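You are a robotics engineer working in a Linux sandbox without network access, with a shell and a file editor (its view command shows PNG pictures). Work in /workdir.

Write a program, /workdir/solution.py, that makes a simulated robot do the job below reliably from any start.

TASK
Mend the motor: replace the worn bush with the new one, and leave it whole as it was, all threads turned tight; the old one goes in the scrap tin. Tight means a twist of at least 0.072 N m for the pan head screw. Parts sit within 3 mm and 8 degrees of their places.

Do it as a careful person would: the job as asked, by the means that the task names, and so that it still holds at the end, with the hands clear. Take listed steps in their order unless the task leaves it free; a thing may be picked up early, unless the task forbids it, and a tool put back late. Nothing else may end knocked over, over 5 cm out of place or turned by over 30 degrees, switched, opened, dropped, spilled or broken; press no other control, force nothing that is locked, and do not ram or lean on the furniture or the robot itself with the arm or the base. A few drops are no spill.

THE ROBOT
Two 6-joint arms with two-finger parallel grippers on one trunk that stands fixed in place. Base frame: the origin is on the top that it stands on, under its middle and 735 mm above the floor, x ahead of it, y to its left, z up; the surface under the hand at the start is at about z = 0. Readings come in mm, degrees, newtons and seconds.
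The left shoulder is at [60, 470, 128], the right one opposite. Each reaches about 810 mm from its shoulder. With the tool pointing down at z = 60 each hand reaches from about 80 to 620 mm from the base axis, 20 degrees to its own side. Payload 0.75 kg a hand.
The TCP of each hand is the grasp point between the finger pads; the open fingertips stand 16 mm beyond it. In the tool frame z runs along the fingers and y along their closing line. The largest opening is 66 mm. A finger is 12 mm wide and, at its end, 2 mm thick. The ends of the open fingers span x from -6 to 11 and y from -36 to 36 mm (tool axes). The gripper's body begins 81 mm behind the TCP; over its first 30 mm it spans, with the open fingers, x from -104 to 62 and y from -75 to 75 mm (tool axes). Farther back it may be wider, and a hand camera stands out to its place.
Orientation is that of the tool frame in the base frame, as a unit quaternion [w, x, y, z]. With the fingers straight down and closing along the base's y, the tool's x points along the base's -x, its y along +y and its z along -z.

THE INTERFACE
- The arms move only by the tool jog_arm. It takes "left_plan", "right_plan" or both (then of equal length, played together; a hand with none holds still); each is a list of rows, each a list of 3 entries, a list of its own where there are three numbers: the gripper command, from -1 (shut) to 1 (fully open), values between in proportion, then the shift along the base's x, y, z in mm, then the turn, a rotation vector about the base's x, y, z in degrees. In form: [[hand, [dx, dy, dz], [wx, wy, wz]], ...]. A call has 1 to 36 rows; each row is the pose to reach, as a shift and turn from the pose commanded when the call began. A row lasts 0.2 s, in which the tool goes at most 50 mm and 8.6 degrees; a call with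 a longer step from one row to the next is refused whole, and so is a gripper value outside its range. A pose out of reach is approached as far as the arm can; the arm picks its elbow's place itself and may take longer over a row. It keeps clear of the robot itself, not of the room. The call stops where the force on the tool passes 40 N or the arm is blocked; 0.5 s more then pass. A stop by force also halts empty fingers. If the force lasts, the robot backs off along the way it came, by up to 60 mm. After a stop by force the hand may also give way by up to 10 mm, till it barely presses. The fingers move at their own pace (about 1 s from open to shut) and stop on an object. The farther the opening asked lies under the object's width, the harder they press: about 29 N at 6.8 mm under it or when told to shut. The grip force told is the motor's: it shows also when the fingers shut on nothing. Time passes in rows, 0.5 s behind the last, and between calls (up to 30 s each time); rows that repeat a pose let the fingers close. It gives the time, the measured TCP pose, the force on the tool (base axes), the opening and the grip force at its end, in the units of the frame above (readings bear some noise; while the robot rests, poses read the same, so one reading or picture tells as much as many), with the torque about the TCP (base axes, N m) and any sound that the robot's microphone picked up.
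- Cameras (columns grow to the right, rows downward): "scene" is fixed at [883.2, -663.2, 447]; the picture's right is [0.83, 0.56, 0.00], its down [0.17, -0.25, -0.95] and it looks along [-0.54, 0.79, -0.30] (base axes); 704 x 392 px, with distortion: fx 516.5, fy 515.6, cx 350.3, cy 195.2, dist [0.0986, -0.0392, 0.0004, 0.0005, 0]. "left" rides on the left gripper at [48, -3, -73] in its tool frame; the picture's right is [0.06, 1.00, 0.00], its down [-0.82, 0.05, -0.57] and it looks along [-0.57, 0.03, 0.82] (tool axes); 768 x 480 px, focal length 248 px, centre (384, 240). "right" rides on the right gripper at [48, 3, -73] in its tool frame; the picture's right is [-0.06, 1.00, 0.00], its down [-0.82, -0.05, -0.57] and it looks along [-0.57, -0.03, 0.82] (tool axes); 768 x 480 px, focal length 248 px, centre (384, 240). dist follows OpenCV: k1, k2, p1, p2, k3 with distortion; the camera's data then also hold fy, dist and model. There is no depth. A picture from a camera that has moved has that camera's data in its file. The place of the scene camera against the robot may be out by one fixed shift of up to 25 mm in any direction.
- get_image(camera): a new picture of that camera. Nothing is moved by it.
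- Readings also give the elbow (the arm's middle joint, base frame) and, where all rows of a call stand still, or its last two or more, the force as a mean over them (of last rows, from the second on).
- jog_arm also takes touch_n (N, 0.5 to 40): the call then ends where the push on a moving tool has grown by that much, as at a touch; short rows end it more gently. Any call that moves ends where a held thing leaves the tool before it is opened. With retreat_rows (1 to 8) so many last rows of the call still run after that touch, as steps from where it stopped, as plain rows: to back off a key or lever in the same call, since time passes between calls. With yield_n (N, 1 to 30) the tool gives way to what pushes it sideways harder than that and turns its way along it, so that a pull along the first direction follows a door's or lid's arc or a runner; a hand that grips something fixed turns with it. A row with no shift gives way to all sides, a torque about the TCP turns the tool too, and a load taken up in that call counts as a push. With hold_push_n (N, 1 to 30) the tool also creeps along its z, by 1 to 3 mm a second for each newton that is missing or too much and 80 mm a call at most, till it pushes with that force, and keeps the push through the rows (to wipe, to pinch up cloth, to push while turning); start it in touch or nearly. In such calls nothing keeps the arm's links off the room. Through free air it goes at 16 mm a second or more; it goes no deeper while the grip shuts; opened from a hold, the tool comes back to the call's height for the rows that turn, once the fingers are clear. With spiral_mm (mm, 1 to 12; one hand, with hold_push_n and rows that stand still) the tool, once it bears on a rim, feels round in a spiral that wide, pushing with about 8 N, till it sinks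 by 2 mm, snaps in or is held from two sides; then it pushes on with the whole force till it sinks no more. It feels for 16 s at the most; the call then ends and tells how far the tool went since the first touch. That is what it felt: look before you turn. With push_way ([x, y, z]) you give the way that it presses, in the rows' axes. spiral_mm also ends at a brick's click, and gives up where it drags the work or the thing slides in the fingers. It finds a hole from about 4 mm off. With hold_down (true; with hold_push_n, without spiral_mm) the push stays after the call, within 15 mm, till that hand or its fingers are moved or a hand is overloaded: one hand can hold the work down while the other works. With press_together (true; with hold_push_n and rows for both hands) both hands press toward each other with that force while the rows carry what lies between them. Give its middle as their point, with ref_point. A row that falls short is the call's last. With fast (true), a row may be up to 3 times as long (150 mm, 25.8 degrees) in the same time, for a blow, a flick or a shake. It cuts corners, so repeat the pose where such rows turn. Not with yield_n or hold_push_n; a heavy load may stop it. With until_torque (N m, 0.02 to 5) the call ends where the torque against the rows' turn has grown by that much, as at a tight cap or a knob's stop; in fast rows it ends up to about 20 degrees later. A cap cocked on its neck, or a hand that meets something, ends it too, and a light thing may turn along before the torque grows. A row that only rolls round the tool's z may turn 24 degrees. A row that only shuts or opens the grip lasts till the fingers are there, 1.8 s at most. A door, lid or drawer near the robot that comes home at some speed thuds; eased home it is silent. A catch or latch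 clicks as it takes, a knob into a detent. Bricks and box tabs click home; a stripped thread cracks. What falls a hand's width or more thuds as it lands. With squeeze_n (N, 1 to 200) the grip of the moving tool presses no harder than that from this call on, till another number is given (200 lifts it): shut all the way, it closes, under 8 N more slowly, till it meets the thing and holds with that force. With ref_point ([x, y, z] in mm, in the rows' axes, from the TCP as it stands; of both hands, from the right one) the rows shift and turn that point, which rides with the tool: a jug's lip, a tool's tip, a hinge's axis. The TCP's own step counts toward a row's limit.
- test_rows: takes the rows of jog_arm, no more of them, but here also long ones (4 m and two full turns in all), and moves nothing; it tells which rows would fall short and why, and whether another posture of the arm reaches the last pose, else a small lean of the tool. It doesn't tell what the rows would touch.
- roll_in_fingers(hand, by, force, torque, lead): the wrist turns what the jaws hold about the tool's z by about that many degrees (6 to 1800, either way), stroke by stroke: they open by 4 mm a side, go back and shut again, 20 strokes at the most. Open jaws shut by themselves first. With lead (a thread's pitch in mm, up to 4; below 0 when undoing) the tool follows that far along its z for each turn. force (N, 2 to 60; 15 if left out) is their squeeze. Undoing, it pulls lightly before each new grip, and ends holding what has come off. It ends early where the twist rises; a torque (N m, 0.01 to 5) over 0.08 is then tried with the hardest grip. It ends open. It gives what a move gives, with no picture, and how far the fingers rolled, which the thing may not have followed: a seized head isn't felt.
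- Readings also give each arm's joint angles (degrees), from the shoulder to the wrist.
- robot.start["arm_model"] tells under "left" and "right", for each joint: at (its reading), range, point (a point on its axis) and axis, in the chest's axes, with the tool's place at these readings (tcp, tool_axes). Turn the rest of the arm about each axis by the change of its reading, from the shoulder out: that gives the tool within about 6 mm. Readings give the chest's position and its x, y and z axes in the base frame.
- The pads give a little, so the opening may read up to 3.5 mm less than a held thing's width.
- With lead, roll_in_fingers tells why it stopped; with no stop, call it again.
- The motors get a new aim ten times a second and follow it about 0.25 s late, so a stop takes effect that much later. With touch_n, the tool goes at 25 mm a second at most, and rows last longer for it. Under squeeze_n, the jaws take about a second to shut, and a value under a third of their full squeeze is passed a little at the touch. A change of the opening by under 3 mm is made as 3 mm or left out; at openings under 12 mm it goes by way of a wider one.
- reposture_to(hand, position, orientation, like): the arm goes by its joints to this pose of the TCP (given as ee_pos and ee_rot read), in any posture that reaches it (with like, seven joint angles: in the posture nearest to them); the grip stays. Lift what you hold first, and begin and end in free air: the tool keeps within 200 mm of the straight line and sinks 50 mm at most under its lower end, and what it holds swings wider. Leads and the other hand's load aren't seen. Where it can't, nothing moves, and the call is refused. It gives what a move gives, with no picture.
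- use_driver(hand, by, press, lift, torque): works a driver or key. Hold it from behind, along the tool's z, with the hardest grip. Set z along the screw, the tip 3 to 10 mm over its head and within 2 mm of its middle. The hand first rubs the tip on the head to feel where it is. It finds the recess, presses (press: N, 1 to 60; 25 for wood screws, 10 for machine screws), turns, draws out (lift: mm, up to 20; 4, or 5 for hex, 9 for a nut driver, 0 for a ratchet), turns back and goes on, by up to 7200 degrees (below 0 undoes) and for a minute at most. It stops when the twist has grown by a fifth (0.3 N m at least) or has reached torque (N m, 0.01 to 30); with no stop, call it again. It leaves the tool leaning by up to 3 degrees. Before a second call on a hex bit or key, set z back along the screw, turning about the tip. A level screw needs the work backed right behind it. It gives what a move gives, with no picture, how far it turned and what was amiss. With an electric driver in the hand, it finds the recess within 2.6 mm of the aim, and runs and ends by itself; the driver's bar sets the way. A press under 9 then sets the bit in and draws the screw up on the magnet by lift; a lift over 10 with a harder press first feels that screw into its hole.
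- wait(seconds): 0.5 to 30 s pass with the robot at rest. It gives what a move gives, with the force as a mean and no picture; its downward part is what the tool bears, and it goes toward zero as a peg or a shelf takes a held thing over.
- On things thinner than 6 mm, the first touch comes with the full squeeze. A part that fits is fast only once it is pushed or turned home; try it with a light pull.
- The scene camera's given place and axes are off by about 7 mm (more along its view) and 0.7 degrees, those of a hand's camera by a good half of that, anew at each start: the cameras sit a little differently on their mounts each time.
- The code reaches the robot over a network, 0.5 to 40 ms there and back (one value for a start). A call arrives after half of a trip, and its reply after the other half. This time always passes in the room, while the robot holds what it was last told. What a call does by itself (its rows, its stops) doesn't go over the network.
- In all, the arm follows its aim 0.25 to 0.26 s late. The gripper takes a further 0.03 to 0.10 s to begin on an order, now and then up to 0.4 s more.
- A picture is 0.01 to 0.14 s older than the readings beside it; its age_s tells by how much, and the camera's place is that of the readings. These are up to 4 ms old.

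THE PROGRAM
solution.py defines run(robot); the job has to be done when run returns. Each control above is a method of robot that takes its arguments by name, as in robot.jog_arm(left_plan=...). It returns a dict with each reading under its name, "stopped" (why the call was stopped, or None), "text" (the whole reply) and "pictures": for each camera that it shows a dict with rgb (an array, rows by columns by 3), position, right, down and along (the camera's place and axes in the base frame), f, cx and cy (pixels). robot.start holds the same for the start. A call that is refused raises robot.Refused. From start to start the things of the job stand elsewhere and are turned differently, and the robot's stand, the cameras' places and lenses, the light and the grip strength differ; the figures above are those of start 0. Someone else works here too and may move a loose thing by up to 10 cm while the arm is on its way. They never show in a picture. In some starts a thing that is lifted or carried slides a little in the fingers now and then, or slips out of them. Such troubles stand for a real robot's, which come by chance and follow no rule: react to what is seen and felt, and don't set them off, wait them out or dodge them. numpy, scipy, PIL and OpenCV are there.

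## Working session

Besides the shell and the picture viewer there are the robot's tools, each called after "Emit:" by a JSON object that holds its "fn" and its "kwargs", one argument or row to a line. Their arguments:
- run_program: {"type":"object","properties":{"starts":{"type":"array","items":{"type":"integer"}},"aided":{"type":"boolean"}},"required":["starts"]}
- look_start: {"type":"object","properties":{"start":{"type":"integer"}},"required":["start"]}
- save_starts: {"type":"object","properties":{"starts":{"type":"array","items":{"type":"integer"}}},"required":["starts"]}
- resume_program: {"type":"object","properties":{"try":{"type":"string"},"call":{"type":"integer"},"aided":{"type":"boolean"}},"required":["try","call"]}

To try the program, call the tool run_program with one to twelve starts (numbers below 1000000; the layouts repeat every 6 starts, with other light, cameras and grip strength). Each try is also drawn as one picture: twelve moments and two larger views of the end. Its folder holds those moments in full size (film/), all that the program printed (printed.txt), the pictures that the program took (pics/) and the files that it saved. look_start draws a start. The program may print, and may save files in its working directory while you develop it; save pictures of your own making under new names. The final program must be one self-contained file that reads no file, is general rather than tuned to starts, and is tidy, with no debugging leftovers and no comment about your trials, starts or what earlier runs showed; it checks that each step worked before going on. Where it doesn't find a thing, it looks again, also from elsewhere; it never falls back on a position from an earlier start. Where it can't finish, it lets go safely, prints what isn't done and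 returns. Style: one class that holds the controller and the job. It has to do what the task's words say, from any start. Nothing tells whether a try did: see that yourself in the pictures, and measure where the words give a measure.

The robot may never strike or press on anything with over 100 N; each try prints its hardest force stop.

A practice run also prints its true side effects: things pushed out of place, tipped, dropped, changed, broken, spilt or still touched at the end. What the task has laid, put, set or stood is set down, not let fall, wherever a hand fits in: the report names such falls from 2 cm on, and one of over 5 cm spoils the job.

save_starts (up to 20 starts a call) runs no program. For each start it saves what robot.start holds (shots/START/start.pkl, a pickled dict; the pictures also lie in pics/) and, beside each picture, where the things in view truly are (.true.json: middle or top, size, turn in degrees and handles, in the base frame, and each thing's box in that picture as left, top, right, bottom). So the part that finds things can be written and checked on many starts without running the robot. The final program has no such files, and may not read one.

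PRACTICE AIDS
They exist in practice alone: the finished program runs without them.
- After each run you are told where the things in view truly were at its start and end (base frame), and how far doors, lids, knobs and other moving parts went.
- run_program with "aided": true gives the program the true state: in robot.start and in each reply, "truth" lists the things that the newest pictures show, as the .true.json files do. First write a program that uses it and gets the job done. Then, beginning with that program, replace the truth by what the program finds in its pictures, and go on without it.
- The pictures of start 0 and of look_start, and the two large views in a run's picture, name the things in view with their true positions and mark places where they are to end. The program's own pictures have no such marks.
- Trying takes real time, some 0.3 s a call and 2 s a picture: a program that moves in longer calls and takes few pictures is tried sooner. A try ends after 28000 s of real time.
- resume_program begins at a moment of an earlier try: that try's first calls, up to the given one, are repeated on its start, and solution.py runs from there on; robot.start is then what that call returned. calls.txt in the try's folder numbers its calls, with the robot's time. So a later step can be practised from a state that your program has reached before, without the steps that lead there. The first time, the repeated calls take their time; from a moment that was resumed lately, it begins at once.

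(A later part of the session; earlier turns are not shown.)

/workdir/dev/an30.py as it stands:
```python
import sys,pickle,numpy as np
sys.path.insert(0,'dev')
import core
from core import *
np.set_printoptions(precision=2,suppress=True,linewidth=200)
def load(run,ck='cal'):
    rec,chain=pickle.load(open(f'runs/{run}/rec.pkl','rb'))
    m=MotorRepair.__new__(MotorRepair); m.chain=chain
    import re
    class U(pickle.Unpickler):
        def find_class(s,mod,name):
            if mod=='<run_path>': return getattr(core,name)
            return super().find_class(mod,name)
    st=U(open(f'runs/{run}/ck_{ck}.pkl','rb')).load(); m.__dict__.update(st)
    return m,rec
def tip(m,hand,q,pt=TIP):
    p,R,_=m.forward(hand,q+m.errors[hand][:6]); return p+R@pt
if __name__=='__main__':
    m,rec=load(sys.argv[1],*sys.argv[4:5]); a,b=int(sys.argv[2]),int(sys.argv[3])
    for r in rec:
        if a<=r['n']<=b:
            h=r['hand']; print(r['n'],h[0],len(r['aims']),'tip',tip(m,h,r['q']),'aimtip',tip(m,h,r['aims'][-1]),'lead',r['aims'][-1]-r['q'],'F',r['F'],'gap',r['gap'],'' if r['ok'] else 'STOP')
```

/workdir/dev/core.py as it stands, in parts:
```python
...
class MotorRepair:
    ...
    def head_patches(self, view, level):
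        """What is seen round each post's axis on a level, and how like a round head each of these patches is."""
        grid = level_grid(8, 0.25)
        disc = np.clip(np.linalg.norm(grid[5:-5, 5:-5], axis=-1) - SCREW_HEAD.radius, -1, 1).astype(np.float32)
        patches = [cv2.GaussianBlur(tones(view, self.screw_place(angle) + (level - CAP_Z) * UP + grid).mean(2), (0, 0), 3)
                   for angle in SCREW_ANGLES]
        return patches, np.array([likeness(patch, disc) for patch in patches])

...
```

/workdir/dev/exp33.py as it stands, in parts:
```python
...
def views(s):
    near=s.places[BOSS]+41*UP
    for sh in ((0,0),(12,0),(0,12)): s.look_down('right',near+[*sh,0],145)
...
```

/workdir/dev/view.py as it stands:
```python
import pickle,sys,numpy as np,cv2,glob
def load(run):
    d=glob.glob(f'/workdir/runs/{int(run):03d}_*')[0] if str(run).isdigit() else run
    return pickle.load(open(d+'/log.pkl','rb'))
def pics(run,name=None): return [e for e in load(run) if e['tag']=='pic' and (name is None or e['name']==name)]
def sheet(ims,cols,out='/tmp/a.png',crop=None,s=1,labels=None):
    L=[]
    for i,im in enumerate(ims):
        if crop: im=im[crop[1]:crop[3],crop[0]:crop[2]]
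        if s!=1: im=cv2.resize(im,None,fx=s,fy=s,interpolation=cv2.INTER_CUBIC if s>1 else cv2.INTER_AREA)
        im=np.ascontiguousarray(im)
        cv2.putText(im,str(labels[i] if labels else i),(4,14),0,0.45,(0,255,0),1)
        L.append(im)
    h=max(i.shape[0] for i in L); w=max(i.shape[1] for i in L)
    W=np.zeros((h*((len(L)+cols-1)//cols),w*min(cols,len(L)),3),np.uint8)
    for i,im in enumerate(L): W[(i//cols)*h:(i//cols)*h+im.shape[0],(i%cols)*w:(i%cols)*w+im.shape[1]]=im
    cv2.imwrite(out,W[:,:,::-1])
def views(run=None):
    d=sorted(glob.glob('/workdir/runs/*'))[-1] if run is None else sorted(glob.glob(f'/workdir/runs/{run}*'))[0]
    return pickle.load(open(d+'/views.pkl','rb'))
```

Emit:
{"fn": "run_program", "kwargs": {
  "starts": [132,133,134,135,136,137,138,139,140,141,142,143],
  "aided": true
}}

```text
start 132: the program ran to its end; ended at 1847 s after 1255 calls; force stops 0; side effects: none; picture: runs/065_start132/film.png
truly, at the start (base frame, mm): new bush middle [480.0, 100.0, 22.0], turned 90.0 degrees; oil slinger middle [430.0, -50.0, 114.0], turned 90.0 degrees; vented end cap middle [430.0, -50.0, 104.0], turned 90.0 degrees; pan head screw middle [405.0, -25.0, 110.0], turned 90.0 degrees; pan head screw middle [405.0, -75.0, 110.0], turned 90.0 degrees; pan head screw middle [455.0, -75.0, 110.0], turned 90.0 degrees; pan head screw middle [455.0, -25.0, 110.0], turned 90.0 degrees; scrap tin top [390.0, 250.0, 16.0], turned 90.0 degrees; motor leaflet middle [170.0, -113.0, 133.0], turned 88.0 degrees; customer motor middle [415.0, -50.0, 87.0], turned 90.0 degrees; scrap tin middle [390.0, 250.0, 23.0], turned 90.0 degrees; motor service board middle [460.0, -50.0, 19.0], turned 90.0 degrees; service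 screwdriver middle [560.0, 240.0, 27.0], turned -90.0 degrees
truly, at the end (base frame, mm): new bush middle [480.0, 100.0, 22.0], turned 90.0 degrees; oil slinger middle [431.0, -49.0, 114.0], turned 90.0 degrees; vented end cap middle [432.0, -50.0, 104.0], turned 91.0 degrees; bush retainer middle [431.0, -50.0, 95.0], turned 91.0 degrees; pan head screw middle [405.0, -24.0, 115.0], turned 65.0 degrees; pan head screw middle [406.0, -75.0, 115.0], turned -20.0 degrees; pan head screw middle [457.0, -75.0, 115.0], turned 27.0 degrees; pan head screw middle [456.0, -24.0, 115.0], turned -22.0 degrees; scrap tin top [390.0, 250.0, 16.0], turned 90.0 degrees; customer motor middle [416.0, -50.0, 87.0], turned 91.0 degrees; motor service board middle [460.0, -50.0, 19.0], turned 90.0 degrees; scrap tin middle [390.0, 250.0, 23.0], turned 90.0 degrees; motor leaflet middle [170.0, -113.0, 133.0], turned 88.0 degrees; service screwdriver middle [560.0, 240.0, 27.0], turned -90.0 degrees

start 133: the program ran to its end; ended at 1384 s after 898 calls; force stops 0; side effects: none; picture: runs/065_start133/film.png
truly, at the start (base frame, mm): new bush middle [480.0, 100.0, 22.0], turned 90.0 degrees; oil slinger middle [430.0, -50.0, 114.0], turned 90.0 degrees; vented end cap middle [430.0, -50.0, 104.0], turned 90.0 degrees; bush retainer middle [430.0, -50.0, 95.0], turned 90.0 degrees; pan head screw middle [405.0, -25.0, 110.0], turned 90.0 degrees; pan head screw middle [405.0, -75.0, 110.0], turned 90.0 degrees; pan head screw middle [455.0, -75.0, 110.0], turned 90.0 degrees; pan head screw middle [455.0, -25.0, 110.0], turned 90.0 degrees; scrap tin top [390.0, 250.0, 16.0], turned 90.0 degrees; motor leaflet middle [164.0, -117.0, 133.0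], turned 90.0 degrees; customer motor middle [415.0, -50.0, 87.0], turned 90.0 degrees; scrap tin middle [390.0, 250.0, 23.0], turned 90.0 degrees; motor service board middle [460.0, -50.0, 19.0], turned 90.0 degrees; service screwdriver middle [560.0, 240.0, 27.0], turned -90.0 degrees
truly, at the end (base frame, mm): new bush middle [480.0, 100.0, 22.0], turned 90.0 degrees; oil slinger middle [429.0, -50.0, 114.0], turned 90.0 degrees; vented end cap middle [429.0, -49.0, 104.0], turned 91.0 degrees; bush retainer middle [429.0, -50.0, 95.0], turned 90.0 degrees; pan head screw middle [403.0, -24.0, 115.0], turned 165.0 degrees; pan head screw middle [403.0, -75.0, 115.0], turned 168.0 degrees; pan head screw middle [454.0, -75.0, 115.0], turned 143.0 degrees; pan head screw middle [454.0, -24.0, 115.0], turned 153.0 degrees; scrap tin top [390.0, 250.0, 16.0], turned 90.0 degrees; customer motor middle [414.0, -50.0, 87.0], turned 90.0 degrees; motor service board middle [460.0, -50.0, 19.0], turned 90.0 degrees; scrap tin middle [390.0, 250.0, 23.0], turned 90.0 degrees; service screwdriver middle [560.0, 240.0, 27.0], turned -90.0 degrees; motor leaflet middle [164.0, -117.0, 133.0], turned 90.0 degrees

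start 134: the program ran to its end; ended at 2148 s after 1403 calls; force stops 0; side effects: none; picture: runs/065_start134/film.png
truly, at the start (base frame, mm): new bush middle [480.0, 100.0, 22.0], turned 90.0 degrees; oil slinger middle [430.0, -50.0, 114.0], turned 90.0 degrees; vented end cap middle [430.0, -50.0, 104.0], turned 90.0 degrees; bush retainer middle [430.0, -50.0, 95.0], turned 90.0 degrees; pan head screw middle [405.0, -24.0, 110.0], turned 90.0 degrees; pan head screw middle [405.0, -75.0, 110.0], turned 90.0 degrees; pan head screw middle [455.0, -75.0, 110.0], turned 90.0 degrees; pan head screw middle [455.0, -24.0, 110.0], turned 90.0 degrees; scrap tin top [390.0, 250.0, 16.0], turned 90.0 degrees; motor leaflet middle [175.0, -35.0, 133.0], turned 88.0 degrees; scrap tin middle [390.0, 250.0, 23.0], turned 90.0 degrees; customer motor middle [415.0, -50.0, 87.0], turned 90.0 degrees; motor service board middle [460.0, -50.0, 19.0], turned 90.0 degrees; service screwdriver middle [560.0, 240.0, 27.0], turned -90.0 degrees
truly, at the end (base frame, mm): new bush middle [481.0, 101.0, 22.0], turned 90.0 degrees; oil slinger middle [430.0, -49.0, 114.0], turned 92.0 degrees; vented end cap middle [503.0, -304.0, 42.0], turned 62.0 degrees; bush retainer middle [430.0, -49.0, 95.0], turned 91.0 degrees; pan head screw middle [493.0, -270.0, 48.0], turned 67.0 degrees; pan head screw middle [473.0, -316.0, 56.0], turned 92.0 degrees; pan head screw middle [513.0, -333.0, 56.0], turned 16.0 degrees; pan head screw middle [537.0, -294.0, 48.0], turned -84.0 degrees; scrap tin top [390.0, 250.0, 16.0], turned 90.0 degrees; scrap tin middle [390.0, 250.0, 23.0], turned 90.0 degrees; service screwdriver middle [560.0, 241.0, 27.0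], turned -90.0 degrees; customer motor middle [415.0, -49.0, 87.0], turned 91.0 degrees; motor service board middle [461.0, -49.0, 19.0], turned 90.0 degrees; motor leaflet middle [175.0, -35.0, 133.0], turned 88.0 degrees

start 135: the program ran to its end; ended at 1580 s after 1022 calls; force stops 0; side effects: none; picture: runs/065_start135/film.png
truly, at the start (base frame, mm): new bush middle [480.0, 100.0, 22.0], turned 90.0 degrees; vented end cap middle [430.0, -50.0, 104.0], turned 90.0 degrees; pan head screw middle [405.0, -75.0, 110.0], turned 90.0 degrees; pan head screw middle [455.0, -75.0, 110.0], turned 90.0 degrees; pan head screw middle [455.0, -25.0, 110.0], turned 90.0 degrees; scrap tin top [390.0, 250.0, 16.0], turned 90.0 degrees; motor leaflet middle [180.0, -73.0, 133.0], turned 88.0 degrees; customer motor middle [415.0, -50.0, 87.0], turned 90.0 degrees; scrap tin middle [390.0, 250.0, 23.0], turned 90.0 degrees; motor service board middle [460.0, -50.0, 19.0], turned 90.0 degrees; service screwdriver middle [560.0, 240.0, 27.0], turned -90.0 degrees
truly, at the end (base frame, mm): new bush middle [480.0, 99.0, 22.0], turned 90.0 degrees; oil slinger middle [428.0, -50.0, 114.0], turned 93.0 degrees; vented end cap middle [429.0, -51.0, 104.0], turned 91.0 degrees; bush retainer middle [428.0, -50.0, 95.0], turned 90.0 degrees; pan head screw middle [402.0, -25.0, 115.0], turned 134.0 degrees; pan head screw middle [403.0, -76.0, 115.0], turned 15.0 degrees; pan head screw middle [454.0, -75.0, 115.0], turned 151.0 degrees; pan head screw middle [453.0, -24.0, 115.0], turned 96.0 degrees; scrap tin top [390.0, 249.0, 16.0], turned 90.0 degrees; customer motor middle [413.0, -50.0, 87.0], turned 90.0 degrees; motor service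 board middle [460.0, -51.0, 19.0], turned 90.0 degrees; scrap tin middle [390.0, 249.0, 23.0], turned 90.0 degrees; motor leaflet middle [180.0, -73.0, 133.0], turned 88.0 degrees; service screwdriver middle [560.0, 239.0, 27.0], turned -90.0 degrees

start 136: the program ran to its end; ended at 1355 s after 884 calls; force stops 0; side effects: none; picture: runs/065_start136/film.png
truly, at the start (base frame, mm): new bush middle [480.0, 100.0, 22.0], turned 90.0 degrees; oil slinger middle [430.0, -50.0, 114.0], turned 90.0 degrees; vented end cap middle [430.0, -50.0, 104.0], turned 90.0 degrees; bush retainer middle [430.0, -50.0, 95.0], turned 90.0 degrees; pan head screw middle [405.0, -75.0, 110.0], turned 90.0 degrees; pan head screw middle [455.0, -75.0, 110.0], turned 90.0 degrees; pan head screw middle [455.0, -25.0, 110.0], turned 90.0 degrees; scrap tin top [390.0, 250.0, 16.0], turned 90.0 degrees; customer motor middle [415.0, -50.0, 87.0], turned 90.0 degrees; motor leaflet middle [167.0, -18.0, 133.0], turned 88.0 degrees; scrap tin middle [390.0, 250.0, 23.0], turned 90.0 degrees; motor service board middle [460.0, -50.0, 19.0], turned 90.0 degrees; service screwdriver middle [560.0, 240.0, 27.0], turned -90.0 degrees
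truly, at the end (base frame, mm): new bush middle [480.0, 100.0, 22.0], turned 90.0 degrees; oil slinger middle [429.0, -50.0, 114.0], turned 89.0 degrees; vented end cap middle [430.0, -49.0, 104.0], turned 90.0 degrees; bush retainer middle [429.0, -50.0, 95.0], turned 90.0 degrees; pan head screw middle [404.0, -25.0, 115.0], turned 171.0 degrees; pan head screw middle [404.0, -76.0, 115.0], turned -149.0 degrees; pan head screw middle [455.0, -76.0, 115.0], turned -72.0 degrees; pan head screw middle [455.0, -25.0, 115.0], turned -120.0 degrees; scrap tin top [390.0, 250.0, 16.0], turned 90.0 degrees; customer motor middle [414.0, -50.0, 87.0], turned 90.0 degrees; motor service board middle [460.0, -50.0, 19.0], turned 90.0 degrees; scrap tin middle [390.0, 250.0, 23.0], turned 90.0 degrees; motor leaflet middle [167.0, -18.0, 133.0], turned 88.0 degrees; service screwdriver middle [560.0, 240.0, 27.0], turned -90.0 degrees

start 137: the program ran to its end; ended at 1345 s after 865 calls; force stops 0; side effects: none; picture: runs/065_start137/film.png
truly, at the start (base frame, mm): new bush middle [480.0, 100.0, 22.0], turned 90.0 degrees; oil slinger middle [430.0, -50.0, 114.0], turned 90.0 degrees; vented end cap middle [430.0, -50.0, 104.0], turned 90.0 degrees; bush retainer middle [430.0, -50.0, 95.0], turned 90.0 degrees; pan head screw middle [405.0, -24.0, 110.0], turned 90.0 degrees; pan head screw middle [405.0, -75.0, 110.0], turned 90.0 degrees; pan head screw middle [455.0, -75.0, 110.0], turned 90.0 degrees; pan head screw middle [455.0, -24.0, 110.0], turned 90.0 degrees; scrap tin top [390.0, 250.0, 16.0], turned 90.0 degrees; motor leaflet middle [173.0, -116.0, 133.0], turned 89.0 degrees; customer motor middle [415.0, -50.0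, 87.0], turned 90.0 degrees; scrap tin middle [390.0, 250.0, 23.0], turned 90.0 degrees; motor service board middle [460.0, -50.0, 19.0], turned 90.0 degrees; service screwdriver middle [560.0, 240.0, 27.0], turned -90.0 degrees
truly, at the end (base frame, mm): new bush middle [480.0, 100.0, 22.0], turned 90.0 degrees; oil slinger middle [428.0, -49.0, 114.0], turned 91.0 degrees; vented end cap middle [428.0, -49.0, 104.0], turned 91.0 degrees; bush retainer middle [427.0, -49.0, 95.0], turned 91.0 degrees; pan head screw middle [401.0, -24.0, 115.0], turned -125.0 degrees; pan head screw middle [402.0, -75.0, 115.0], turned 151.0 degrees; pan head screw middle [453.0, -74.0, 115.0], turned 103.0 degrees; pan head screw middle [452.0, -23.0, 115.0], turned 3.0 degrees; scrap tin top [390.0, 250.0, 16.0], turned 90.0 degrees; customer motor middle [412.0, -49.0, 87.0], turned 91.0 degrees; motor service board middle [460.0, -50.0, 19.0], turned 90.0 degrees; scrap tin middle [390.0, 250.0, 23.0], turned 90.0 degrees; motor leaflet middle [173.0, -116.0, 133.0], turned 89.0 degrees; service screwdriver middle [560.0, 240.0, 27.0], turned -90.0 degrees

start 138: the program ran to its end; ended at 2088 s after 1321 calls; force stops 0; side effects: none; picture: runs/065_start138/film.png
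truly, at the start (base frame, mm): new bush middle [480.0, 100.0, 22.0], turned 90.0 degrees; oil slinger middle [430.0, -50.0, 114.0], turned 90.0 degrees; vented end cap middle [430.0, -50.0, 104.0], turned 90.0 degrees; bush retainer middle [430.0, -50.0, 95.0], turned 90.0 degrees; pan head screw middle [405.0, -24.0, 110.0], turned 90.0 degrees; pan head screw middle [405.0, -75.0, 110.0], turned 90.0 degrees; pan head screw middle [455.0, -75.0, 110.0], turned 90.0 degrees; pan head screw middle [455.0, -24.0, 110.0], turned 90.0 degrees; scrap tin top [390.0, 250.0, 16.0], turned 90.0 degrees; motor leaflet middle [170.0, -113.0, 133.0], turned 88.0 degrees; customer motor middle [415.0, -50.0, 87.0], turned 90.0 degrees; scrap tin middle [390.0, 250.0, 23.0], turned 90.0 degrees; motor service board middle [460.0, -50.0, 19.0], turned 90.0 degrees; service screwdriver middle [560.0, 240.0, 27.0], turned -90.0 degrees
truly, at the end (base frame, mm): new bush middle [480.0, 100.0, 22.0], turned 90.0 degrees; oil slinger middle [430.0, -49.0, 114.0], turned 86.0 degrees; vented end cap middle [429.0, -50.0, 104.0], turned 92.0 degrees; bush retainer middle [430.0, -49.0, 95.0], turned 91.0 degrees; pan head screw middle [404.0, -24.0, 115.0], turned 145.0 degrees; pan head screw middle [405.0, -75.0, 115.0], turned 148.0 degrees; pan head screw middle [456.0, -74.0, 115.0], turned 34.0 degrees; pan head screw middle [455.0, -23.0, 115.0], turned -130.0 degrees; scrap tin top [390.0, 250.0, 16.0], turned 90.0 degrees; customer motor middle [415.0, -50.0, 87.0], turned 91.0 degrees; motor service board middle [460.0, -50.0, 19.0], turned 90.0 degrees; scrap tin middle [390.0, 250.0, 23.0], turned 90.0 degrees; service screwdriver middle [560.0, 240.0, 27.0], turned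 -90.0 degrees; motor leaflet middle [170.0, -113.0, 133.0], turned 88.0 degrees

start 139: the program ran to its end; ended at 2097 s after 1419 calls; force stops 0; side effects: none; picture: runs/065_start139/film.png
truly, at the start (base frame, mm): new bush middle [480.0, 100.0, 22.0], turned 90.0 degrees; vented end cap middle [430.0, -50.0, 104.0], turned 90.0 degrees; bush retainer middle [430.0, -50.0, 95.0], turned 90.0 degrees; pan head screw middle [405.0, -25.0, 110.0], turned 90.0 degrees; pan head screw middle [405.0, -75.0, 110.0], turned 90.0 degrees; pan head screw middle [455.0, -75.0, 110.0], turned 90.0 degrees; pan head screw middle [455.0, -25.0, 110.0], turned 90.0 degrees; scrap tin top [390.0, 250.0, 16.0], turned 90.0 degrees; motor leaflet middle [164.0, -117.0, 133.0], turned 90.0 degrees; customer motor middle [415.0, -50.0, 87.0], turned 90.0 degrees; scrap tin middle [390.0, 250.0, 23.0], turned 90.0 degrees; motor service board middle [460.0, -50.0, 19.0], turned 90.0 degrees; service screwdriver middle [560.0, 240.0, 27.0], turned -90.0 degrees
truly, at the end (base frame, mm): new bush middle [482.0, 100.0, 22.0], turned 90.0 degrees; oil slinger middle [431.0, -49.0, 114.0], turned 91.0 degrees; vented end cap middle [509.0, -318.0, 42.0], turned 61.0 degrees; bush retainer middle [431.0, -49.0, 95.0], turned 91.0 degrees; pan head screw middle [497.0, -289.0, 56.0], turned -46.0 degrees; pan head screw middle [472.0, -332.0, 56.0], turned 137.0 degrees; pan head screw middle [551.0, -198.0, 15.0], turned 77.0 degrees; pan head screw middle [540.0, -313.0, 56.0], turned 15.0 degrees; scrap tin top [391.0, 250.0, 16.0], turned 90.0 degrees; motor service board middle [462.0, -50.0, 19.0], turned 90.0 degrees; customer motor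 middle [416.0, -50.0, 87.0], turned 91.0 degrees; scrap tin middle [391.0, 250.0, 23.0], turned 90.0 degrees; service screwdriver middle [561.0, 241.0, 27.0], turned -90.0 degrees; motor leaflet middle [164.0, -117.0, 133.0], turned 90.0 degrees

start 140: the program ran to its end; ended at 1434 s after 969 calls; force stops 0; side effects: none; picture: runs/065_start140/film.png
truly, at the start (base frame, mm): new bush middle [480.0, 100.0, 22.0], turned 90.0 degrees; oil slinger middle [430.0, -50.0, 114.0], turned 90.0 degrees; vented end cap middle [430.0, -50.0, 104.0], turned 90.0 degrees; bush retainer middle [430.0, -50.0, 95.0], turned 90.0 degrees; pan head screw middle [405.0, -25.0, 110.0], turned 90.0 degrees; pan head screw middle [405.0, -75.0, 110.0], turned 90.0 degrees; pan head screw middle [455.0, -75.0, 110.0], turned 90.0 degrees; pan head screw middle [455.0, -25.0, 110.0], turned 90.0 degrees; scrap tin top [390.0, 250.0, 16.0], turned 90.0 degrees; customer motor middle [415.0, -50.0, 87.0], turned 90.0 degrees; motor leaflet middle [175.0, -35.0, 133.0], turned 88.0 degrees; motor service board middle [460.0, -50.0, 19.0], turned 90.0 degrees; scrap tin middle [390.0, 250.0, 23.0], turned 90.0 degrees; service screwdriver middle [560.0, 240.0, 27.0], turned -90.0 degrees
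truly, at the end (base frame, mm): new bush middle [480.0, 100.0, 22.0], turned 90.0 degrees; oil slinger middle [428.0, -50.0, 114.0], turned 90.0 degrees; vented end cap middle [428.0, -50.0, 104.0], turned 91.0 degrees; bush retainer middle [428.0, -50.0, 95.0], turned 90.0 degrees; pan head screw middle [403.0, -25.0, 115.0], turned -112.0 degrees; pan head screw middle [403.0, -76.0, 115.0], turned -172.0 degrees; pan head screw middle [454.0, -75.0, 115.0], turned 77.0 degrees; pan head screw middle [454.0, -25.0, 115.0], turned -139.0 degrees; scrap tin top [390.0, 250.0, 16.0], turned 90.0 degrees; customer motor middle [413.0, -50.0, 87.0], turned 90.0 degrees; motor service board middle [460.0, -50.0, 19.0], turned 90.0 degrees; scrap tin middle [390.0, 250.0, 23.0], turned 90.0 degrees; motor leaflet middle [175.0, -35.0, 133.0], turned 88.0 degrees; service screwdriver middle [560.0, 240.0, 27.0], turned -90.0 degrees

start 141: the program ran to its end; ended at 1761 s after 1135 calls; force stops 0; side effects: none; picture: runs/065_start141/film.png
truly, at the start (base frame, mm): new bush middle [480.0, 100.0, 22.0], turned 90.0 degrees; oil slinger middle [430.0, -50.0, 114.0], turned 90.0 degrees; vented end cap middle [430.0, -50.0, 104.0], turned 90.0 degrees; bush retainer middle [430.0, -50.0, 95.0], turned 90.0 degrees; pan head screw middle [405.0, -75.0, 110.0], turned 90.0 degrees; pan head screw middle [455.0, -75.0, 110.0], turned 90.0 degrees; pan head screw middle [455.0, -24.0, 110.0], turned 90.0 degrees; scrap tin top [390.0, 250.0, 16.0], turned 90.0 degrees; motor leaflet middle [180.0, -73.0, 133.0], turned 88.0 degrees; customer motor middle [415.0, -50.0, 87.0], turned 90.0 degrees; motor service board middle [460.0, -50.0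, 19.0], turned 90.0 degrees; scrap tin middle [390.0, 250.0, 23.0], turned 90.0 degrees; service screwdriver middle [560.0, 240.0, 27.0], turned -90.0 degrees
truly, at the end (base frame, mm): new bush middle [480.0, 100.0, 22.0], turned 90.0 degrees; oil slinger middle [429.0, -49.0, 114.0], turned 92.0 degrees; vented end cap middle [494.0, -326.0, 42.0], turned 61.0 degrees; bush retainer middle [429.0, -49.0, 95.0], turned 91.0 degrees; pan head screw middle [485.0, -291.0, 48.0], turned 53.0 degrees; pan head screw middle [461.0, -336.0, 48.0], turned 78.0 degrees; pan head screw middle [506.0, -360.0, 48.0], turned -153.0 degrees; pan head screw middle [533.0, -322.0, 62.0], turned 155.0 degrees; scrap tin top [390.0, 250.0, 16.0], turned 90.0 degrees; scrap tin middle [390.0, 250.0, 23.0], turned 90.0 degrees; service screwdriver middle [560.0, 240.0, 27.0], turned -90.0 degrees; customer motor middle [414.0, -49.0, 87.0], turned 91.0 degrees; motor service board middle [460.0, -50.0, 19.0], turned 90.0 degrees; motor leaflet middle [180.0, -73.0, 133.0], turned 88.0 degrees

start 142: the program ran to its end; ended at 1951 s after 1268 calls; force stops 0; side effects: none; picture: runs/065_start142/film.png
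truly, at the start (base frame, mm): new bush middle [480.0, 100.0, 22.0], turned 90.0 degrees; oil slinger middle [430.0, -50.0, 114.0], turned 90.0 degrees; vented end cap middle [430.0, -50.0, 104.0], turned 90.0 degrees; bush retainer middle [430.0, -50.0, 95.0], turned 90.0 degrees; pan head screw middle [405.0, -25.0, 110.0], turned 90.0 degrees; pan head screw middle [405.0, -75.0, 110.0], turned 90.0 degrees; pan head screw middle [455.0, -75.0, 110.0], turned 90.0 degrees; pan head screw middle [455.0, -25.0, 110.0], turned 90.0 degrees; scrap tin top [390.0, 250.0, 16.0], turned 90.0 degrees; customer motor middle [415.0, -50.0, 87.0], turned 90.0 degrees; motor leaflet middle [167.0, -18.0, 133.0], turned 88.0 degrees; scrap tin middle [390.0, 250.0, 23.0], turned 90.0 degrees; motor service board middle [460.0, -50.0, 19.0], turned 90.0 degrees; service screwdriver middle [560.0, 240.0, 27.0], turned -90.0 degrees
truly, at the end (base frame, mm): new bush middle [480.0, 100.0, 22.0], turned 90.0 degrees; oil slinger middle [428.0, -50.0, 114.0], turned 92.0 degrees; vented end cap middle [428.0, -50.0, 104.0], turned 91.0 degrees; bush retainer middle [427.0, -49.0, 95.0], turned 91.0 degrees; pan head screw middle [402.0, -24.0, 115.0], turned -151.0 degrees; pan head screw middle [402.0, -75.0, 115.0], turned -23.0 degrees; pan head screw middle [453.0, -74.0, 115.0], turned 33.0 degrees; pan head screw middle [453.0, -23.0, 115.0], turned 30.0 degrees; scrap tin top [390.0, 250.0, 16.0], turned 90.0 degrees; customer motor middle [412.0, -50.0, 87.0], turned 91.0 degrees; motor service board middle [460.0, -50.0, 19.0], turned 90.0 degrees; scrap tin middle [390.0, 250.0, 23.0], turned 90.0 degrees; motor leaflet middle [167.0, -18.0, 133.0], turned 88.0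 degrees; service screwdriver middle [560.0, 240.0, 27.0], turned -90.0 degrees

start 143: the program ran to its end; ended at 1387 s after 847 calls; force stops 0; side effects: none; picture: runs/065_start143/film.png
truly, at the start (base frame, mm): new bush middle [480.0, 100.0, 22.0], turned 90.0 degrees; oil slinger middle [430.0, -50.0, 114.0], turned 90.0 degrees; vented end cap middle [430.0, -50.0, 104.0], turned 90.0 degrees; pan head screw middle [405.0, -25.0, 110.0], turned 90.0 degrees; pan head screw middle [405.0, -75.0, 110.0], turned 90.0 degrees; pan head screw middle [455.0, -75.0, 110.0], turned 90.0 degrees; pan head screw middle [455.0, -25.0, 110.0], turned 90.0 degrees; scrap tin top [390.0, 250.0, 16.0], turned 90.0 degrees; motor leaflet middle [173.0, -116.0, 133.0], turned 89.0 degrees; customer motor middle [415.0, -50.0, 87.0], turned 90.0 degrees; scrap tin middle [390.0, 250.0, 23.0], turned 90.0 degrees; motor service board middle [460.0, -50.0, 19.0], turned 90.0 degrees; service screwdriver middle [560.0, 240.0, 27.0], turned -90.0 degrees
truly, at the end (base frame, mm): new bush middle [480.0, 100.0, 22.0], turned 90.0 degrees; oil slinger middle [430.0, -49.0, 114.0], turned 91.0 degrees; vented end cap middle [430.0, -49.0, 104.0], turned 91.0 degrees; bush retainer middle [429.0, -49.0, 95.0], turned 91.0 degrees; pan head screw middle [404.0, -24.0, 115.0], turned 72.0 degrees; pan head screw middle [405.0, -75.0, 115.0], turned 158.0 degrees; pan head screw middle [455.0, -74.0, 115.0], turned -144.0 degrees; pan head screw middle [454.0, -23.0, 115.0], turned -18.0 degrees; scrap tin top [390.0, 250.0, 16.0], turned 90.0 degrees; customer motor middle [414.0, -49.0, 87.0], turned 91.0 degrees; motor service board middle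 [460.0, -50.0, 19.0], turned 90.0 degrees; scrap tin middle [390.0, 250.0, 23.0], turned 90.0 degrees; motor leaflet middle [173.0, -116.0, 133.0], turned 89.0 degrees; service screwdriver middle [560.0, 240.0, 27.0], turned -90.0 degrees
```

```bash
cd /workdir; cat > dev/an47.py <<'E'
import sys,glob,re; sys.path.insert(0,'dev')
from an34 import *
D=[]
for d in sorted(glob.glob('runs/065_*')):
    V=pickle.load(open(d+'/views.pkl','rb'))
    D+=[dict(v,run=d[-3:]) for v in V if 'dip' in v]
pickle.dump(D,open('/tmp/dips.pkl','wb'))
m,_=an30.load('064_start120','cal'); m.log=lambda *a:None
for v in D:
    m.motor=v['motor']; v['rgb']=v['rgb'].astype(np.float32)
    r=m.head_patches(v,v['entered'].mean()+3)[1]
    print(v['run'],v['dip'],(v['holes'][:,2]-115).round(0).astype(int),v['excess'].round(1),r[:3].round(2),' '.join('-' if t is None else f'{t[0]:.0f}/{t[1]}' for t in v['tr']))
E
python3 dev/an47.py
```

```text
132 0 [7 7 7 7] [ 0.  -0.5 -1.  -0.2] [0.81 0.93 0.89] 117/0 117/0 117/0 117/0
132 1 [7 8 8 7] [-0.2 -0.5 -0.8  0. ] [0.81 0.92 0.88] 117/0 118/0 118/0 117/0
132 2 [8 8 8 8] [-1.  -0.5 -1.   0. ] [0.81 0.92 0.87] 118/0 118/0 118/0 118/0
132 3 [4 4 4 4] [-0.8 -1.  -1.3 -0.5] [0.8  0.9  0.87] 115/0 115/0 115/0 115/0
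132 4 [6 7 6 6] [-0.2 -0.2 -0.8  0. ] [0.73 0.93 0.9 ] 116/1 117/1 116/1 117/1
132 5 [7 7 6 7] [-0.2 -0.2 -0.8  0. ] [0.8  0.92 0.88] 117/0 117/0 117/0 117/0
132 6 [8 7 7 8] [-1.  -0.2 -0.8  0. ] [0.72 0.91 0.89] 118/1 117/0 117/1 118/0
132 7 [8 7 7 8] [-0.2 -0.2 -1.   1.2] [0.56 0.92 0.89] 118/5 117/1 117/0 119/10
132 8 [8 8 8 8] [-0.8 -0.8 -1.2 -0.2] [0.81 0.92 0.88] 118/1 118/0 118/0 118/0
132 9 [7 7 6 7] [-0.8 -0.8 -1.2 -0.2] [0.79 0.93 0.88] 117/0 117/1 116/1 117/1
132 10 [6 7 7 6] [4.8 4.  4.5 4.2] [0.24 0.56 0.42] 121/7 121/23 121/2 120/25
133 0 [8 7 8 7] [ 0.3 -0.8 -1.2  0. ] [0.78 0.93 0.74] 119/4 117/1 118/1 118/3
133 1 [8 8 8 8] [ 0.2 -0.2 -0.2  0.5] [0.72 0.94 0.73] 119/0 118/0 118/0 119/0
133 2 [7 7 7 7] [-0.5 -0.5 -1.   0.2] [0.74 0.93 0.78] 118/0 118/0 117/0 118/0
133 3 [8 7 7 8] [-0.8 -0.5 -1.  -0.3] [0.76 0.94 0.75] 118/0 118/0 118/0 118/0
133 4 [4 4 4 4] [-1.  -0.9 -1.1 -0.8] [0.75 0.92 0.73] 115/0 115/0 115/0 115/0
133 5 [6 7 6 7] [-0.5 -0.5 -0.8 -0.2] [0.75 0.93 0.82] 117/0 117/0 117/0 117/0
133 6 [7 8 7 8] [ 3.2 -0.5  1.  -0. ] [0.61 0.92 0.71] 118/4 118/3 118/6 118/3
133 7 [8 8 7 8] [ 2.8 -0.2  2.5  0.2] [0.57 0.93 0.5 ] 118/5 118/4 121/1 118/3
133 8 [7 8 7 7] [ 1.  -0.5  1.   0. ] [0.73 0.92 0.73] 118/5 118/1 118/2 118/1
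133 9 [7 7 7 7] [ 4.  -0.8  0.8 -0.2] [0.13 0.93 0.71] 121/15 117/1 117/0 117/1
134 0 [7 7 7 7] [-1.2 -1.  -1.2 -1. ] [0.75 0.92 0.89] 117/0 117/0 117/0 117/0
134 1 [6 6 7 6] [-0.5 -0.2 -0.8  0. ] [0.79 0.91 0.88] 116/0 117/0 117/0 116/0
134 2 [6 7 7 7] [-0.8 -0.2 -1.  -0.2] [0.68 0.91 0.89] 116/1 117/1 117/1 117/1
134 3 [4 5 5 5] [-1.  -0.8 -0.8 -0.4] [0.73 0.92 0.88] 115/0 115/0 115/0 115/0
134 4 [7 8 7 7] [ 3.8  0.  -0.5  0.8] [0.64 0.9  0.87] 121/3 118/1 117/1 117/6
134 5 [5 5 5 5] [-1.1 -0.8 -1.2 -0.4] [0.72 0.92 0.86] 115/0 115/0 115/0 115/0
134 6 [5 5 5 5] [4.9 5.7 5.4 6.2] [0.57 0.49 0.87] 120/30 121/17 121/12 120/18
134 7 [7 8 8 7] [3.  3.  2.8 3.8] [0.29 0.56 0.78] 121/4 121/4 121/5 121/5
134 8 [8 8 8 8] [-0.8 -0.5 -0.8 -0.5] [0.63 0.91 0.86] 118/0 117/0 118/0 117/0
134 9 [8 8 8 8] [3.  2.8 2.5 3.5] [0.02 0.76 0.48] 121/10 121/6 121/10 121/8
134 10 [6 6 6 6] [ 0.  -0.5 -0.8 -0.5] [0.38 0.9  0.86] 116/0 116/0 116/0 116/0
134 11 [7 7 7 7] [3.  3.7 3.  3.7] [0.65 0.49 0.73] 121/12 121/14 121/9 120/17
135 0 [6 5 6 6] [-0.   0.   0.   0.2] [0.64 0.93 0.85] 116/1 115/1 116/1 116/1
135 1 [5 4 5 5] [ 0.  -0.2  0.3 -0.1] [0.61 0.89 0.8 ] 115/1 115/0 115/0 115/0
135 2 [7 7 7 7] [0.5 0.  0.  0.2] [0.64 0.89 0.79] 117/1 117/1 117/1 117/2
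135 3 [6 7 6 7] [ 0.5 -0.  -0.   0. ] [0.5  0.93 0.85] 116/1 117/1 116/1 117/1
135 4 [7 7 7 7] [-0.3 -0.2 -0.2 -0.3] [0.55 0.87 0.84] 117/1 117/1 117/1 117/0
135 5 [6 7 7 7] [ 0.  -0.2  3.7 -0. ] [0.36 0.93 0.44] 116/0 117/0 120/24 116/0
135 6 [6 8 7 7] [ 0. -0.  0.  0.] [0.24 0.91 0.86] 116/2 118/3 117/1 117/1
135 7 [5 6 6 5] [0.5 0.7 0.5 4.2] [0.63 0.93 0.85] 115/0 117/2 116/2 121/16
135 8 [7 7 7 7] [4.  0.3 4.  0.5] [0.56 0.93 0.77] 121/3 117/0 121/14 117/2
136 0 [8 7 8 7] [-0.5 -0.5 -0.5 -0.2] [0.83 0.94 0.87] 118/1 117/1 118/1 118/1
136 1 [5 4 5 4] [-1.2 -0.9 -1.4 -0.8] [0.82 0.91 0.89] 115/0 115/0 115/0 115/0
136 2 [6 7 7 6] [ 0.5 -0.5 -0.5 -0.2] [0.81 0.92 0.88] 116/0 117/0 117/0 116/0
136 3 [5 5 5 4] [-1.2 -1.  -1.1 -0.9] [0.82 0.92 0.9 ] 115/0 115/0 115/1 115/0
136 4 [7 7 7 7] [-1.  -1.  -1.  -0.8] [0.84 0.93 0.92] 118/3 117/0 117/0 117/0
136 5 [7 7 7 7] [-0.8 -0.5 -0.8 -0.2] [0.75 0.93 0.9 ] 117/0 117/0 117/0 118/0
136 6 [4 4 4 4] [-0.9 -0.5 -1.  -0.7] [0.63 0.91 0.89] 115/0 115/0 115/0 115/0
136 7 [6 7 7 6] [ 0.5 -0.5 -0.5  0. ] [0.52 0.91 0.91] 116/1 117/1 117/1 117/0
136 8 [6 7 7 7] [-0.2 -0.2 -0.8  3.7] [0.6  0.91 0.92] 117/1 117/1 117/1 121/8
136 9 [6 8 7 7] [-0.2 -0.5 -0.5 -0.2] [0.32 0.86 0.92] 117/0 118/1 117/1 117/1
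136 10 [6 8 7 7] [-0.2  0.5 -0.2 -0.5] [0.66 0.93 0.93] 116/1 118/2 118/2 117/0
136 11 [5 5 5 5] [-0.9  0.  -0.5 -0.1] [0.54 0.86 0.9 ] 115/1 116/1 115/1 115/1
137 0 [7 7 7 7] [-0.8 -0.5 -0.8 -0.5] [0.87 0.91 0.84] 117/0 117/0 117/0 117/0
137 1 [5 4 5 5] [-1.2 -0.9 -1.  -0.7] [0.85 0.89 0.84] 115/0 115/0 115/0 115/0
137 2 [6 6 6 6] [ 2.  -0.2  0.8  1. ] [0.85 0.89 0.82] 117/2 115/1 116/2 116/2
137 3 [5 3 4 4] [-1.2 -0.8 -0.9 -0.7] [0.84 0.86 0.8 ] 115/0 115/0 115/0 115/0
137 4 [7 6 6 7] [-0.2  0.  -0.5  0. ] [0.82 0.88 0.83] 117/1 116/1 116/1 117/1
137 5 [8 7 7 7] [-0.5 -0.5 -0.8 -0.2] [0.79 0.88 0.77] 118/1 117/1 117/1 117/1
137 6 [7 5 6 6] [-0.8  5.3  4.8 -0.5] [0.84 0.5  0.82] 117/1 121/10 117/6 116/1
137 7 [7 6 7 6] [0.  5.2 4.  0.8] [0.8  0.63 0.67] 118/6 121/6 121/18 117/8
137 8 [7 6 7 7] [-1.   4.  -0.5 -0.5] [0.84 0.48 0.65] 117/1 121/0 117/4 117/3
137 9 [7 6 7 6] [-0.8  4.5  4.7 -0.5] [0.83 0.58 0.82] 117/1 121/23 116/1 116/1
138 0 [5 3 4 4] [-0.9  3.4  0.2 -0.7] [0.7  0.36 0.87] 115/0 119/29 115/0 115/0
138 1 [3 2 3 3] [-0.7 -1.  -1.4 -0.9] [0.57 0.84 0.86] 115/0 115/0 115/0 115/0
138 2 [6 6 6 6] [-0.2 -0.2 -0.5  0. ] [0.63 0.9  0.91] 117/0 116/0 117/0 117/0
138 3 [7 7 7 7] [-0.5 -0.5 -0.8  0. ] [0.65 0.89 0.91] 118/0 117/0 117/0 118/0
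138 4 [8 8 8 8] [ 0.  -0.5 -0.5  0. ] [0.65 0.9  0.9 ] 119/0 118/0 118/0 119/0
138 5 [7 7 7 7] [-0.2 -0.2 -0.2  0.5] [0.69 0.9  0.91] 117/0 117/0 117/0 117/0
138 6 [7 7 6 7] [-0.5 -0.5 -0.5  0. ] [0.46 0.88 0.91] 118/1 117/1 117/1 117/1
138 7 [8 8 7 8] [ 0.   0.  -0.5  0. ] [0.36 0.9  0.91] 118/1 118/1 118/1 119/1
138 8 [7 7 7 7] [0.  3.7 3.2 3.5] [0.15 0.49 0.49] 118/1 121/17 121/17 121/13
139 0 [5 3 4 4] [-1.8 -1.1 -1.  -1.1] [0.79 0.9  0.81] 115/0 115/0 115/0 115/0
139 1 [6 7 7 7] [3.2 5.  6.8 1.8] [0.82 0.64 0.69] 118/2 121/18 121/12 117/2
139 2 [7 6 6 7] [ 0.2 -0.5  0.5  0.2] [0.76 0.91 0.77] 118/2 116/1 116/1 118/2
139 3 [6 6 6 6] [-0.2  0.  -0.2  0. ] [0.72 0.91 0.83] 116/0 116/0 116/0 116/0
139 4 [5 5 5 5] [-0.8 -0.6 -0.9 -0.7] [0.73 0.93 0.85] 115/0 115/0 115/0 115/0
139 5 [7 7 7 7] [-0.8 -0.2 -0.8 -0.5] [0.66 0.92 0.82] 117/0 117/0 117/0 117/0
139 6 [7 8 8 7] [ 1.8  1.7  4.2 -0.8] [0.33 0.71 0.49] 120/27 120/24 121/23 117/0
139 7 [7 7 7 7] [ 3.3 -0.2 -0.5  0. ] [0.67 0.92 0.86] 121/6 117/0 117/2 117/0
139 8 [7 7 7 7] [ 3.  -0.2  3.5  0. ] [0.76 0.92 0.65] 121/11 117/1 121/10 117/1
139 9 [6 7 6 6] [-0.5 -0.2 -0.8  0. ] [0.7  0.92 0.85] 116/1 117/1 116/1 117/1
139 10 [6 7 6 7] [4.8 4.  4.7 4.8] [0.27 0.64 0.59] 121/19 121/15 121/13 121/14
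140 0 [5 4 4 5] [-2.  -1.5 -2.  -0.4] [0.66 0.87 0.86] 115/0 115/0 115/0 115/0
140 1 [5 4 5 5] [-0.2 -0.8  4.7 -0.2] [0.78 0.9  0.71] 116/1 115/0 120/13 115/0
140 2 [5 4 5 5] [-1.5 -0.9  4.5 -0.9] [0.76 0.93 0.66] 115/0 115/0 121/13 115/0
140 3 [6 7 7 6] [-0.8  3.   2.2 -0.2] [0.74 0.52 0.84] 117/1 120/18 121/9 116/1
140 4 [6 7 7 6] [-1.2  2.8  2.  -0.5] [0.59 0.64 0.82] 116/1 121/7 121/8 117/1
140 5 [7 8 8 7] [-1.  -0.8 -1.2 -0.2] [0.71 0.91 0.87] 117/1 118/1 118/2 117/1
140 6 [7 8 7 8] [3.  2.5 2.2 3.2] [0.14 0.62 0.62] 121/9 121/8 121/8 121/6
140 7 [7 7 7 7] [-1.2 -0.8 -1.5 -0.5] [0.62 0.92 0.89] 117/0 117/0 117/0 117/0
140 8 [6 7 7 7] [3.8 3.  2.8 4. ] [0.12 0.46 0.61] 121/4 121/0 121/0 121/3
140 9 [7 7 7 7] [-1.2 -1.  -1.8 -0.5] [0.56 0.89 0.85] 117/0 117/0 117/0 117/0
140 10 [7 8 7 8] [-0.8  3.  -1.2  0.2] [0.33 0.7  0.81] 118/1 121/3 118/2 118/5
140 11 [6 7 6 7] [3.8 3.5 3.  2. ] [0.34 0.53 0.63] 121/0 121/1 121/0 119/15
141 0 [6 4 5 5] [-0.5 -0.2 -0.2  0.1] [0.71 0.91 0.86] 115/0 115/0 115/0 115/0
141 1 [4 5 5 4] [ 0.1 -0.1 -0.6 -0.2] [0.64 0.92 0.86] 115/0 115/0 115/0 115/0
141 2 [5 4 5 4] [ 0.  -0.3 -0.8 -0.5] [0.7  0.9  0.85] 115/0 115/0 115/0 115/0
141 3 [8 6 7 7] [ 0.  -0.2 -0.8  0.8] [0.71 0.92 0.86] 118/1 116/2 117/2 117/2
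141 4 [5 4 5 4] [-0.5 -0.5 -0.7 -0.1] [0.64 0.9  0.84] 115/0 115/0 115/0 115/0
141 5 [8 7 7 7] [-0.5 -0.2 -0.8  0.2] [0.66 0.92 0.89] 117/1 117/1 117/1 118/1
141 6 [7 7 7 7] [0.2 4.  4.  4. ] [0.74 0.57 0.72] 118/8 121/2 121/6 121/1
141 7 [7 7 7 7] [ 0.   0.2 -0.2  1.2] [0.33 0.89 0.65] 117/1 117/5 117/6 118/5
141 8 [6 7 6 6] [0.5 4.5 4.2 5. ] [0.03 0.64 0.54] 117/3 121/8 121/17 121/10
142 0 [8 7 8 7] [-0.2 -0.5 -0.8 -0.5] [0.83 0.92 0.85] 118/1 117/1 118/1 117/1
142 1 [4 3 4 3] [ 4.4 -0.8 -1.2  4.6] [0.68 0.82 0.82] 120/27 115/0 115/0 120/31
142 2 [7 6 6 6] [ 0.8 -1.  -0.8  0.8] [0.76 0.92 0.84] 118/2 115/0 116/1 116/2
142 3 [7 7 7 7] [3.2 4.  3.5 4. ] [0.37 0.37 0.41] 121/2 121/0 121/1 121/3
142 4 [5 4 4 4] [ 5.2 -0.4 -0.6  6.2] [0.54 0.79 0.76] 120/21 115/0 115/0 121/17
142 5 [7 8 8 7] [-0.2 -0.5 -0.5  0. ] [0.72 0.93 0.83] 118/0 117/0 118/0 117/0
142 6 [6 7 7 6] [4.5 4.2 4.  4.8] [0.07 0.5  0.49] 121/7 121/5 121/14 121/11
142 7 [7 8 8 7] [ 0.2 -0.5 -0.2  0.2] [0.55 0.94 0.82] 118/0 118/0 118/0 118/0
142 8 [7 7 7 7] [ 0.  -0.2 -0.5  0.2] [0.43 0.93 0.79] 117/1 116/1 117/1 117/1
142 9 [8 7 8 7] [3.  3.5 3.2 4. ] [0.14 0.73 0.49] 121/14 121/0 121/0 121/13
143 0 [5 3 4 4] [-1.  -0.8 -1.  -0.6] [0.84 0.87 0.86] 115/0 115/0 115/0 115/0
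143 1 [6 6 6 6] [6.3 0.  0.8 3. ] [0.84 0.91 0.88] 121/8 115/2 116/2 117/9
143 2 [5 5 5 5] [ 4.  -1.   4.2  0.9] [0.53 0.89 0.49] 120/23 115/0 120/20 115/0
143 3 [5 4 4 4] [-0.6 -0.7  2.9 -0.5] [0.75 0.86 0.64] 115/0 115/0 122/73 115/0
```

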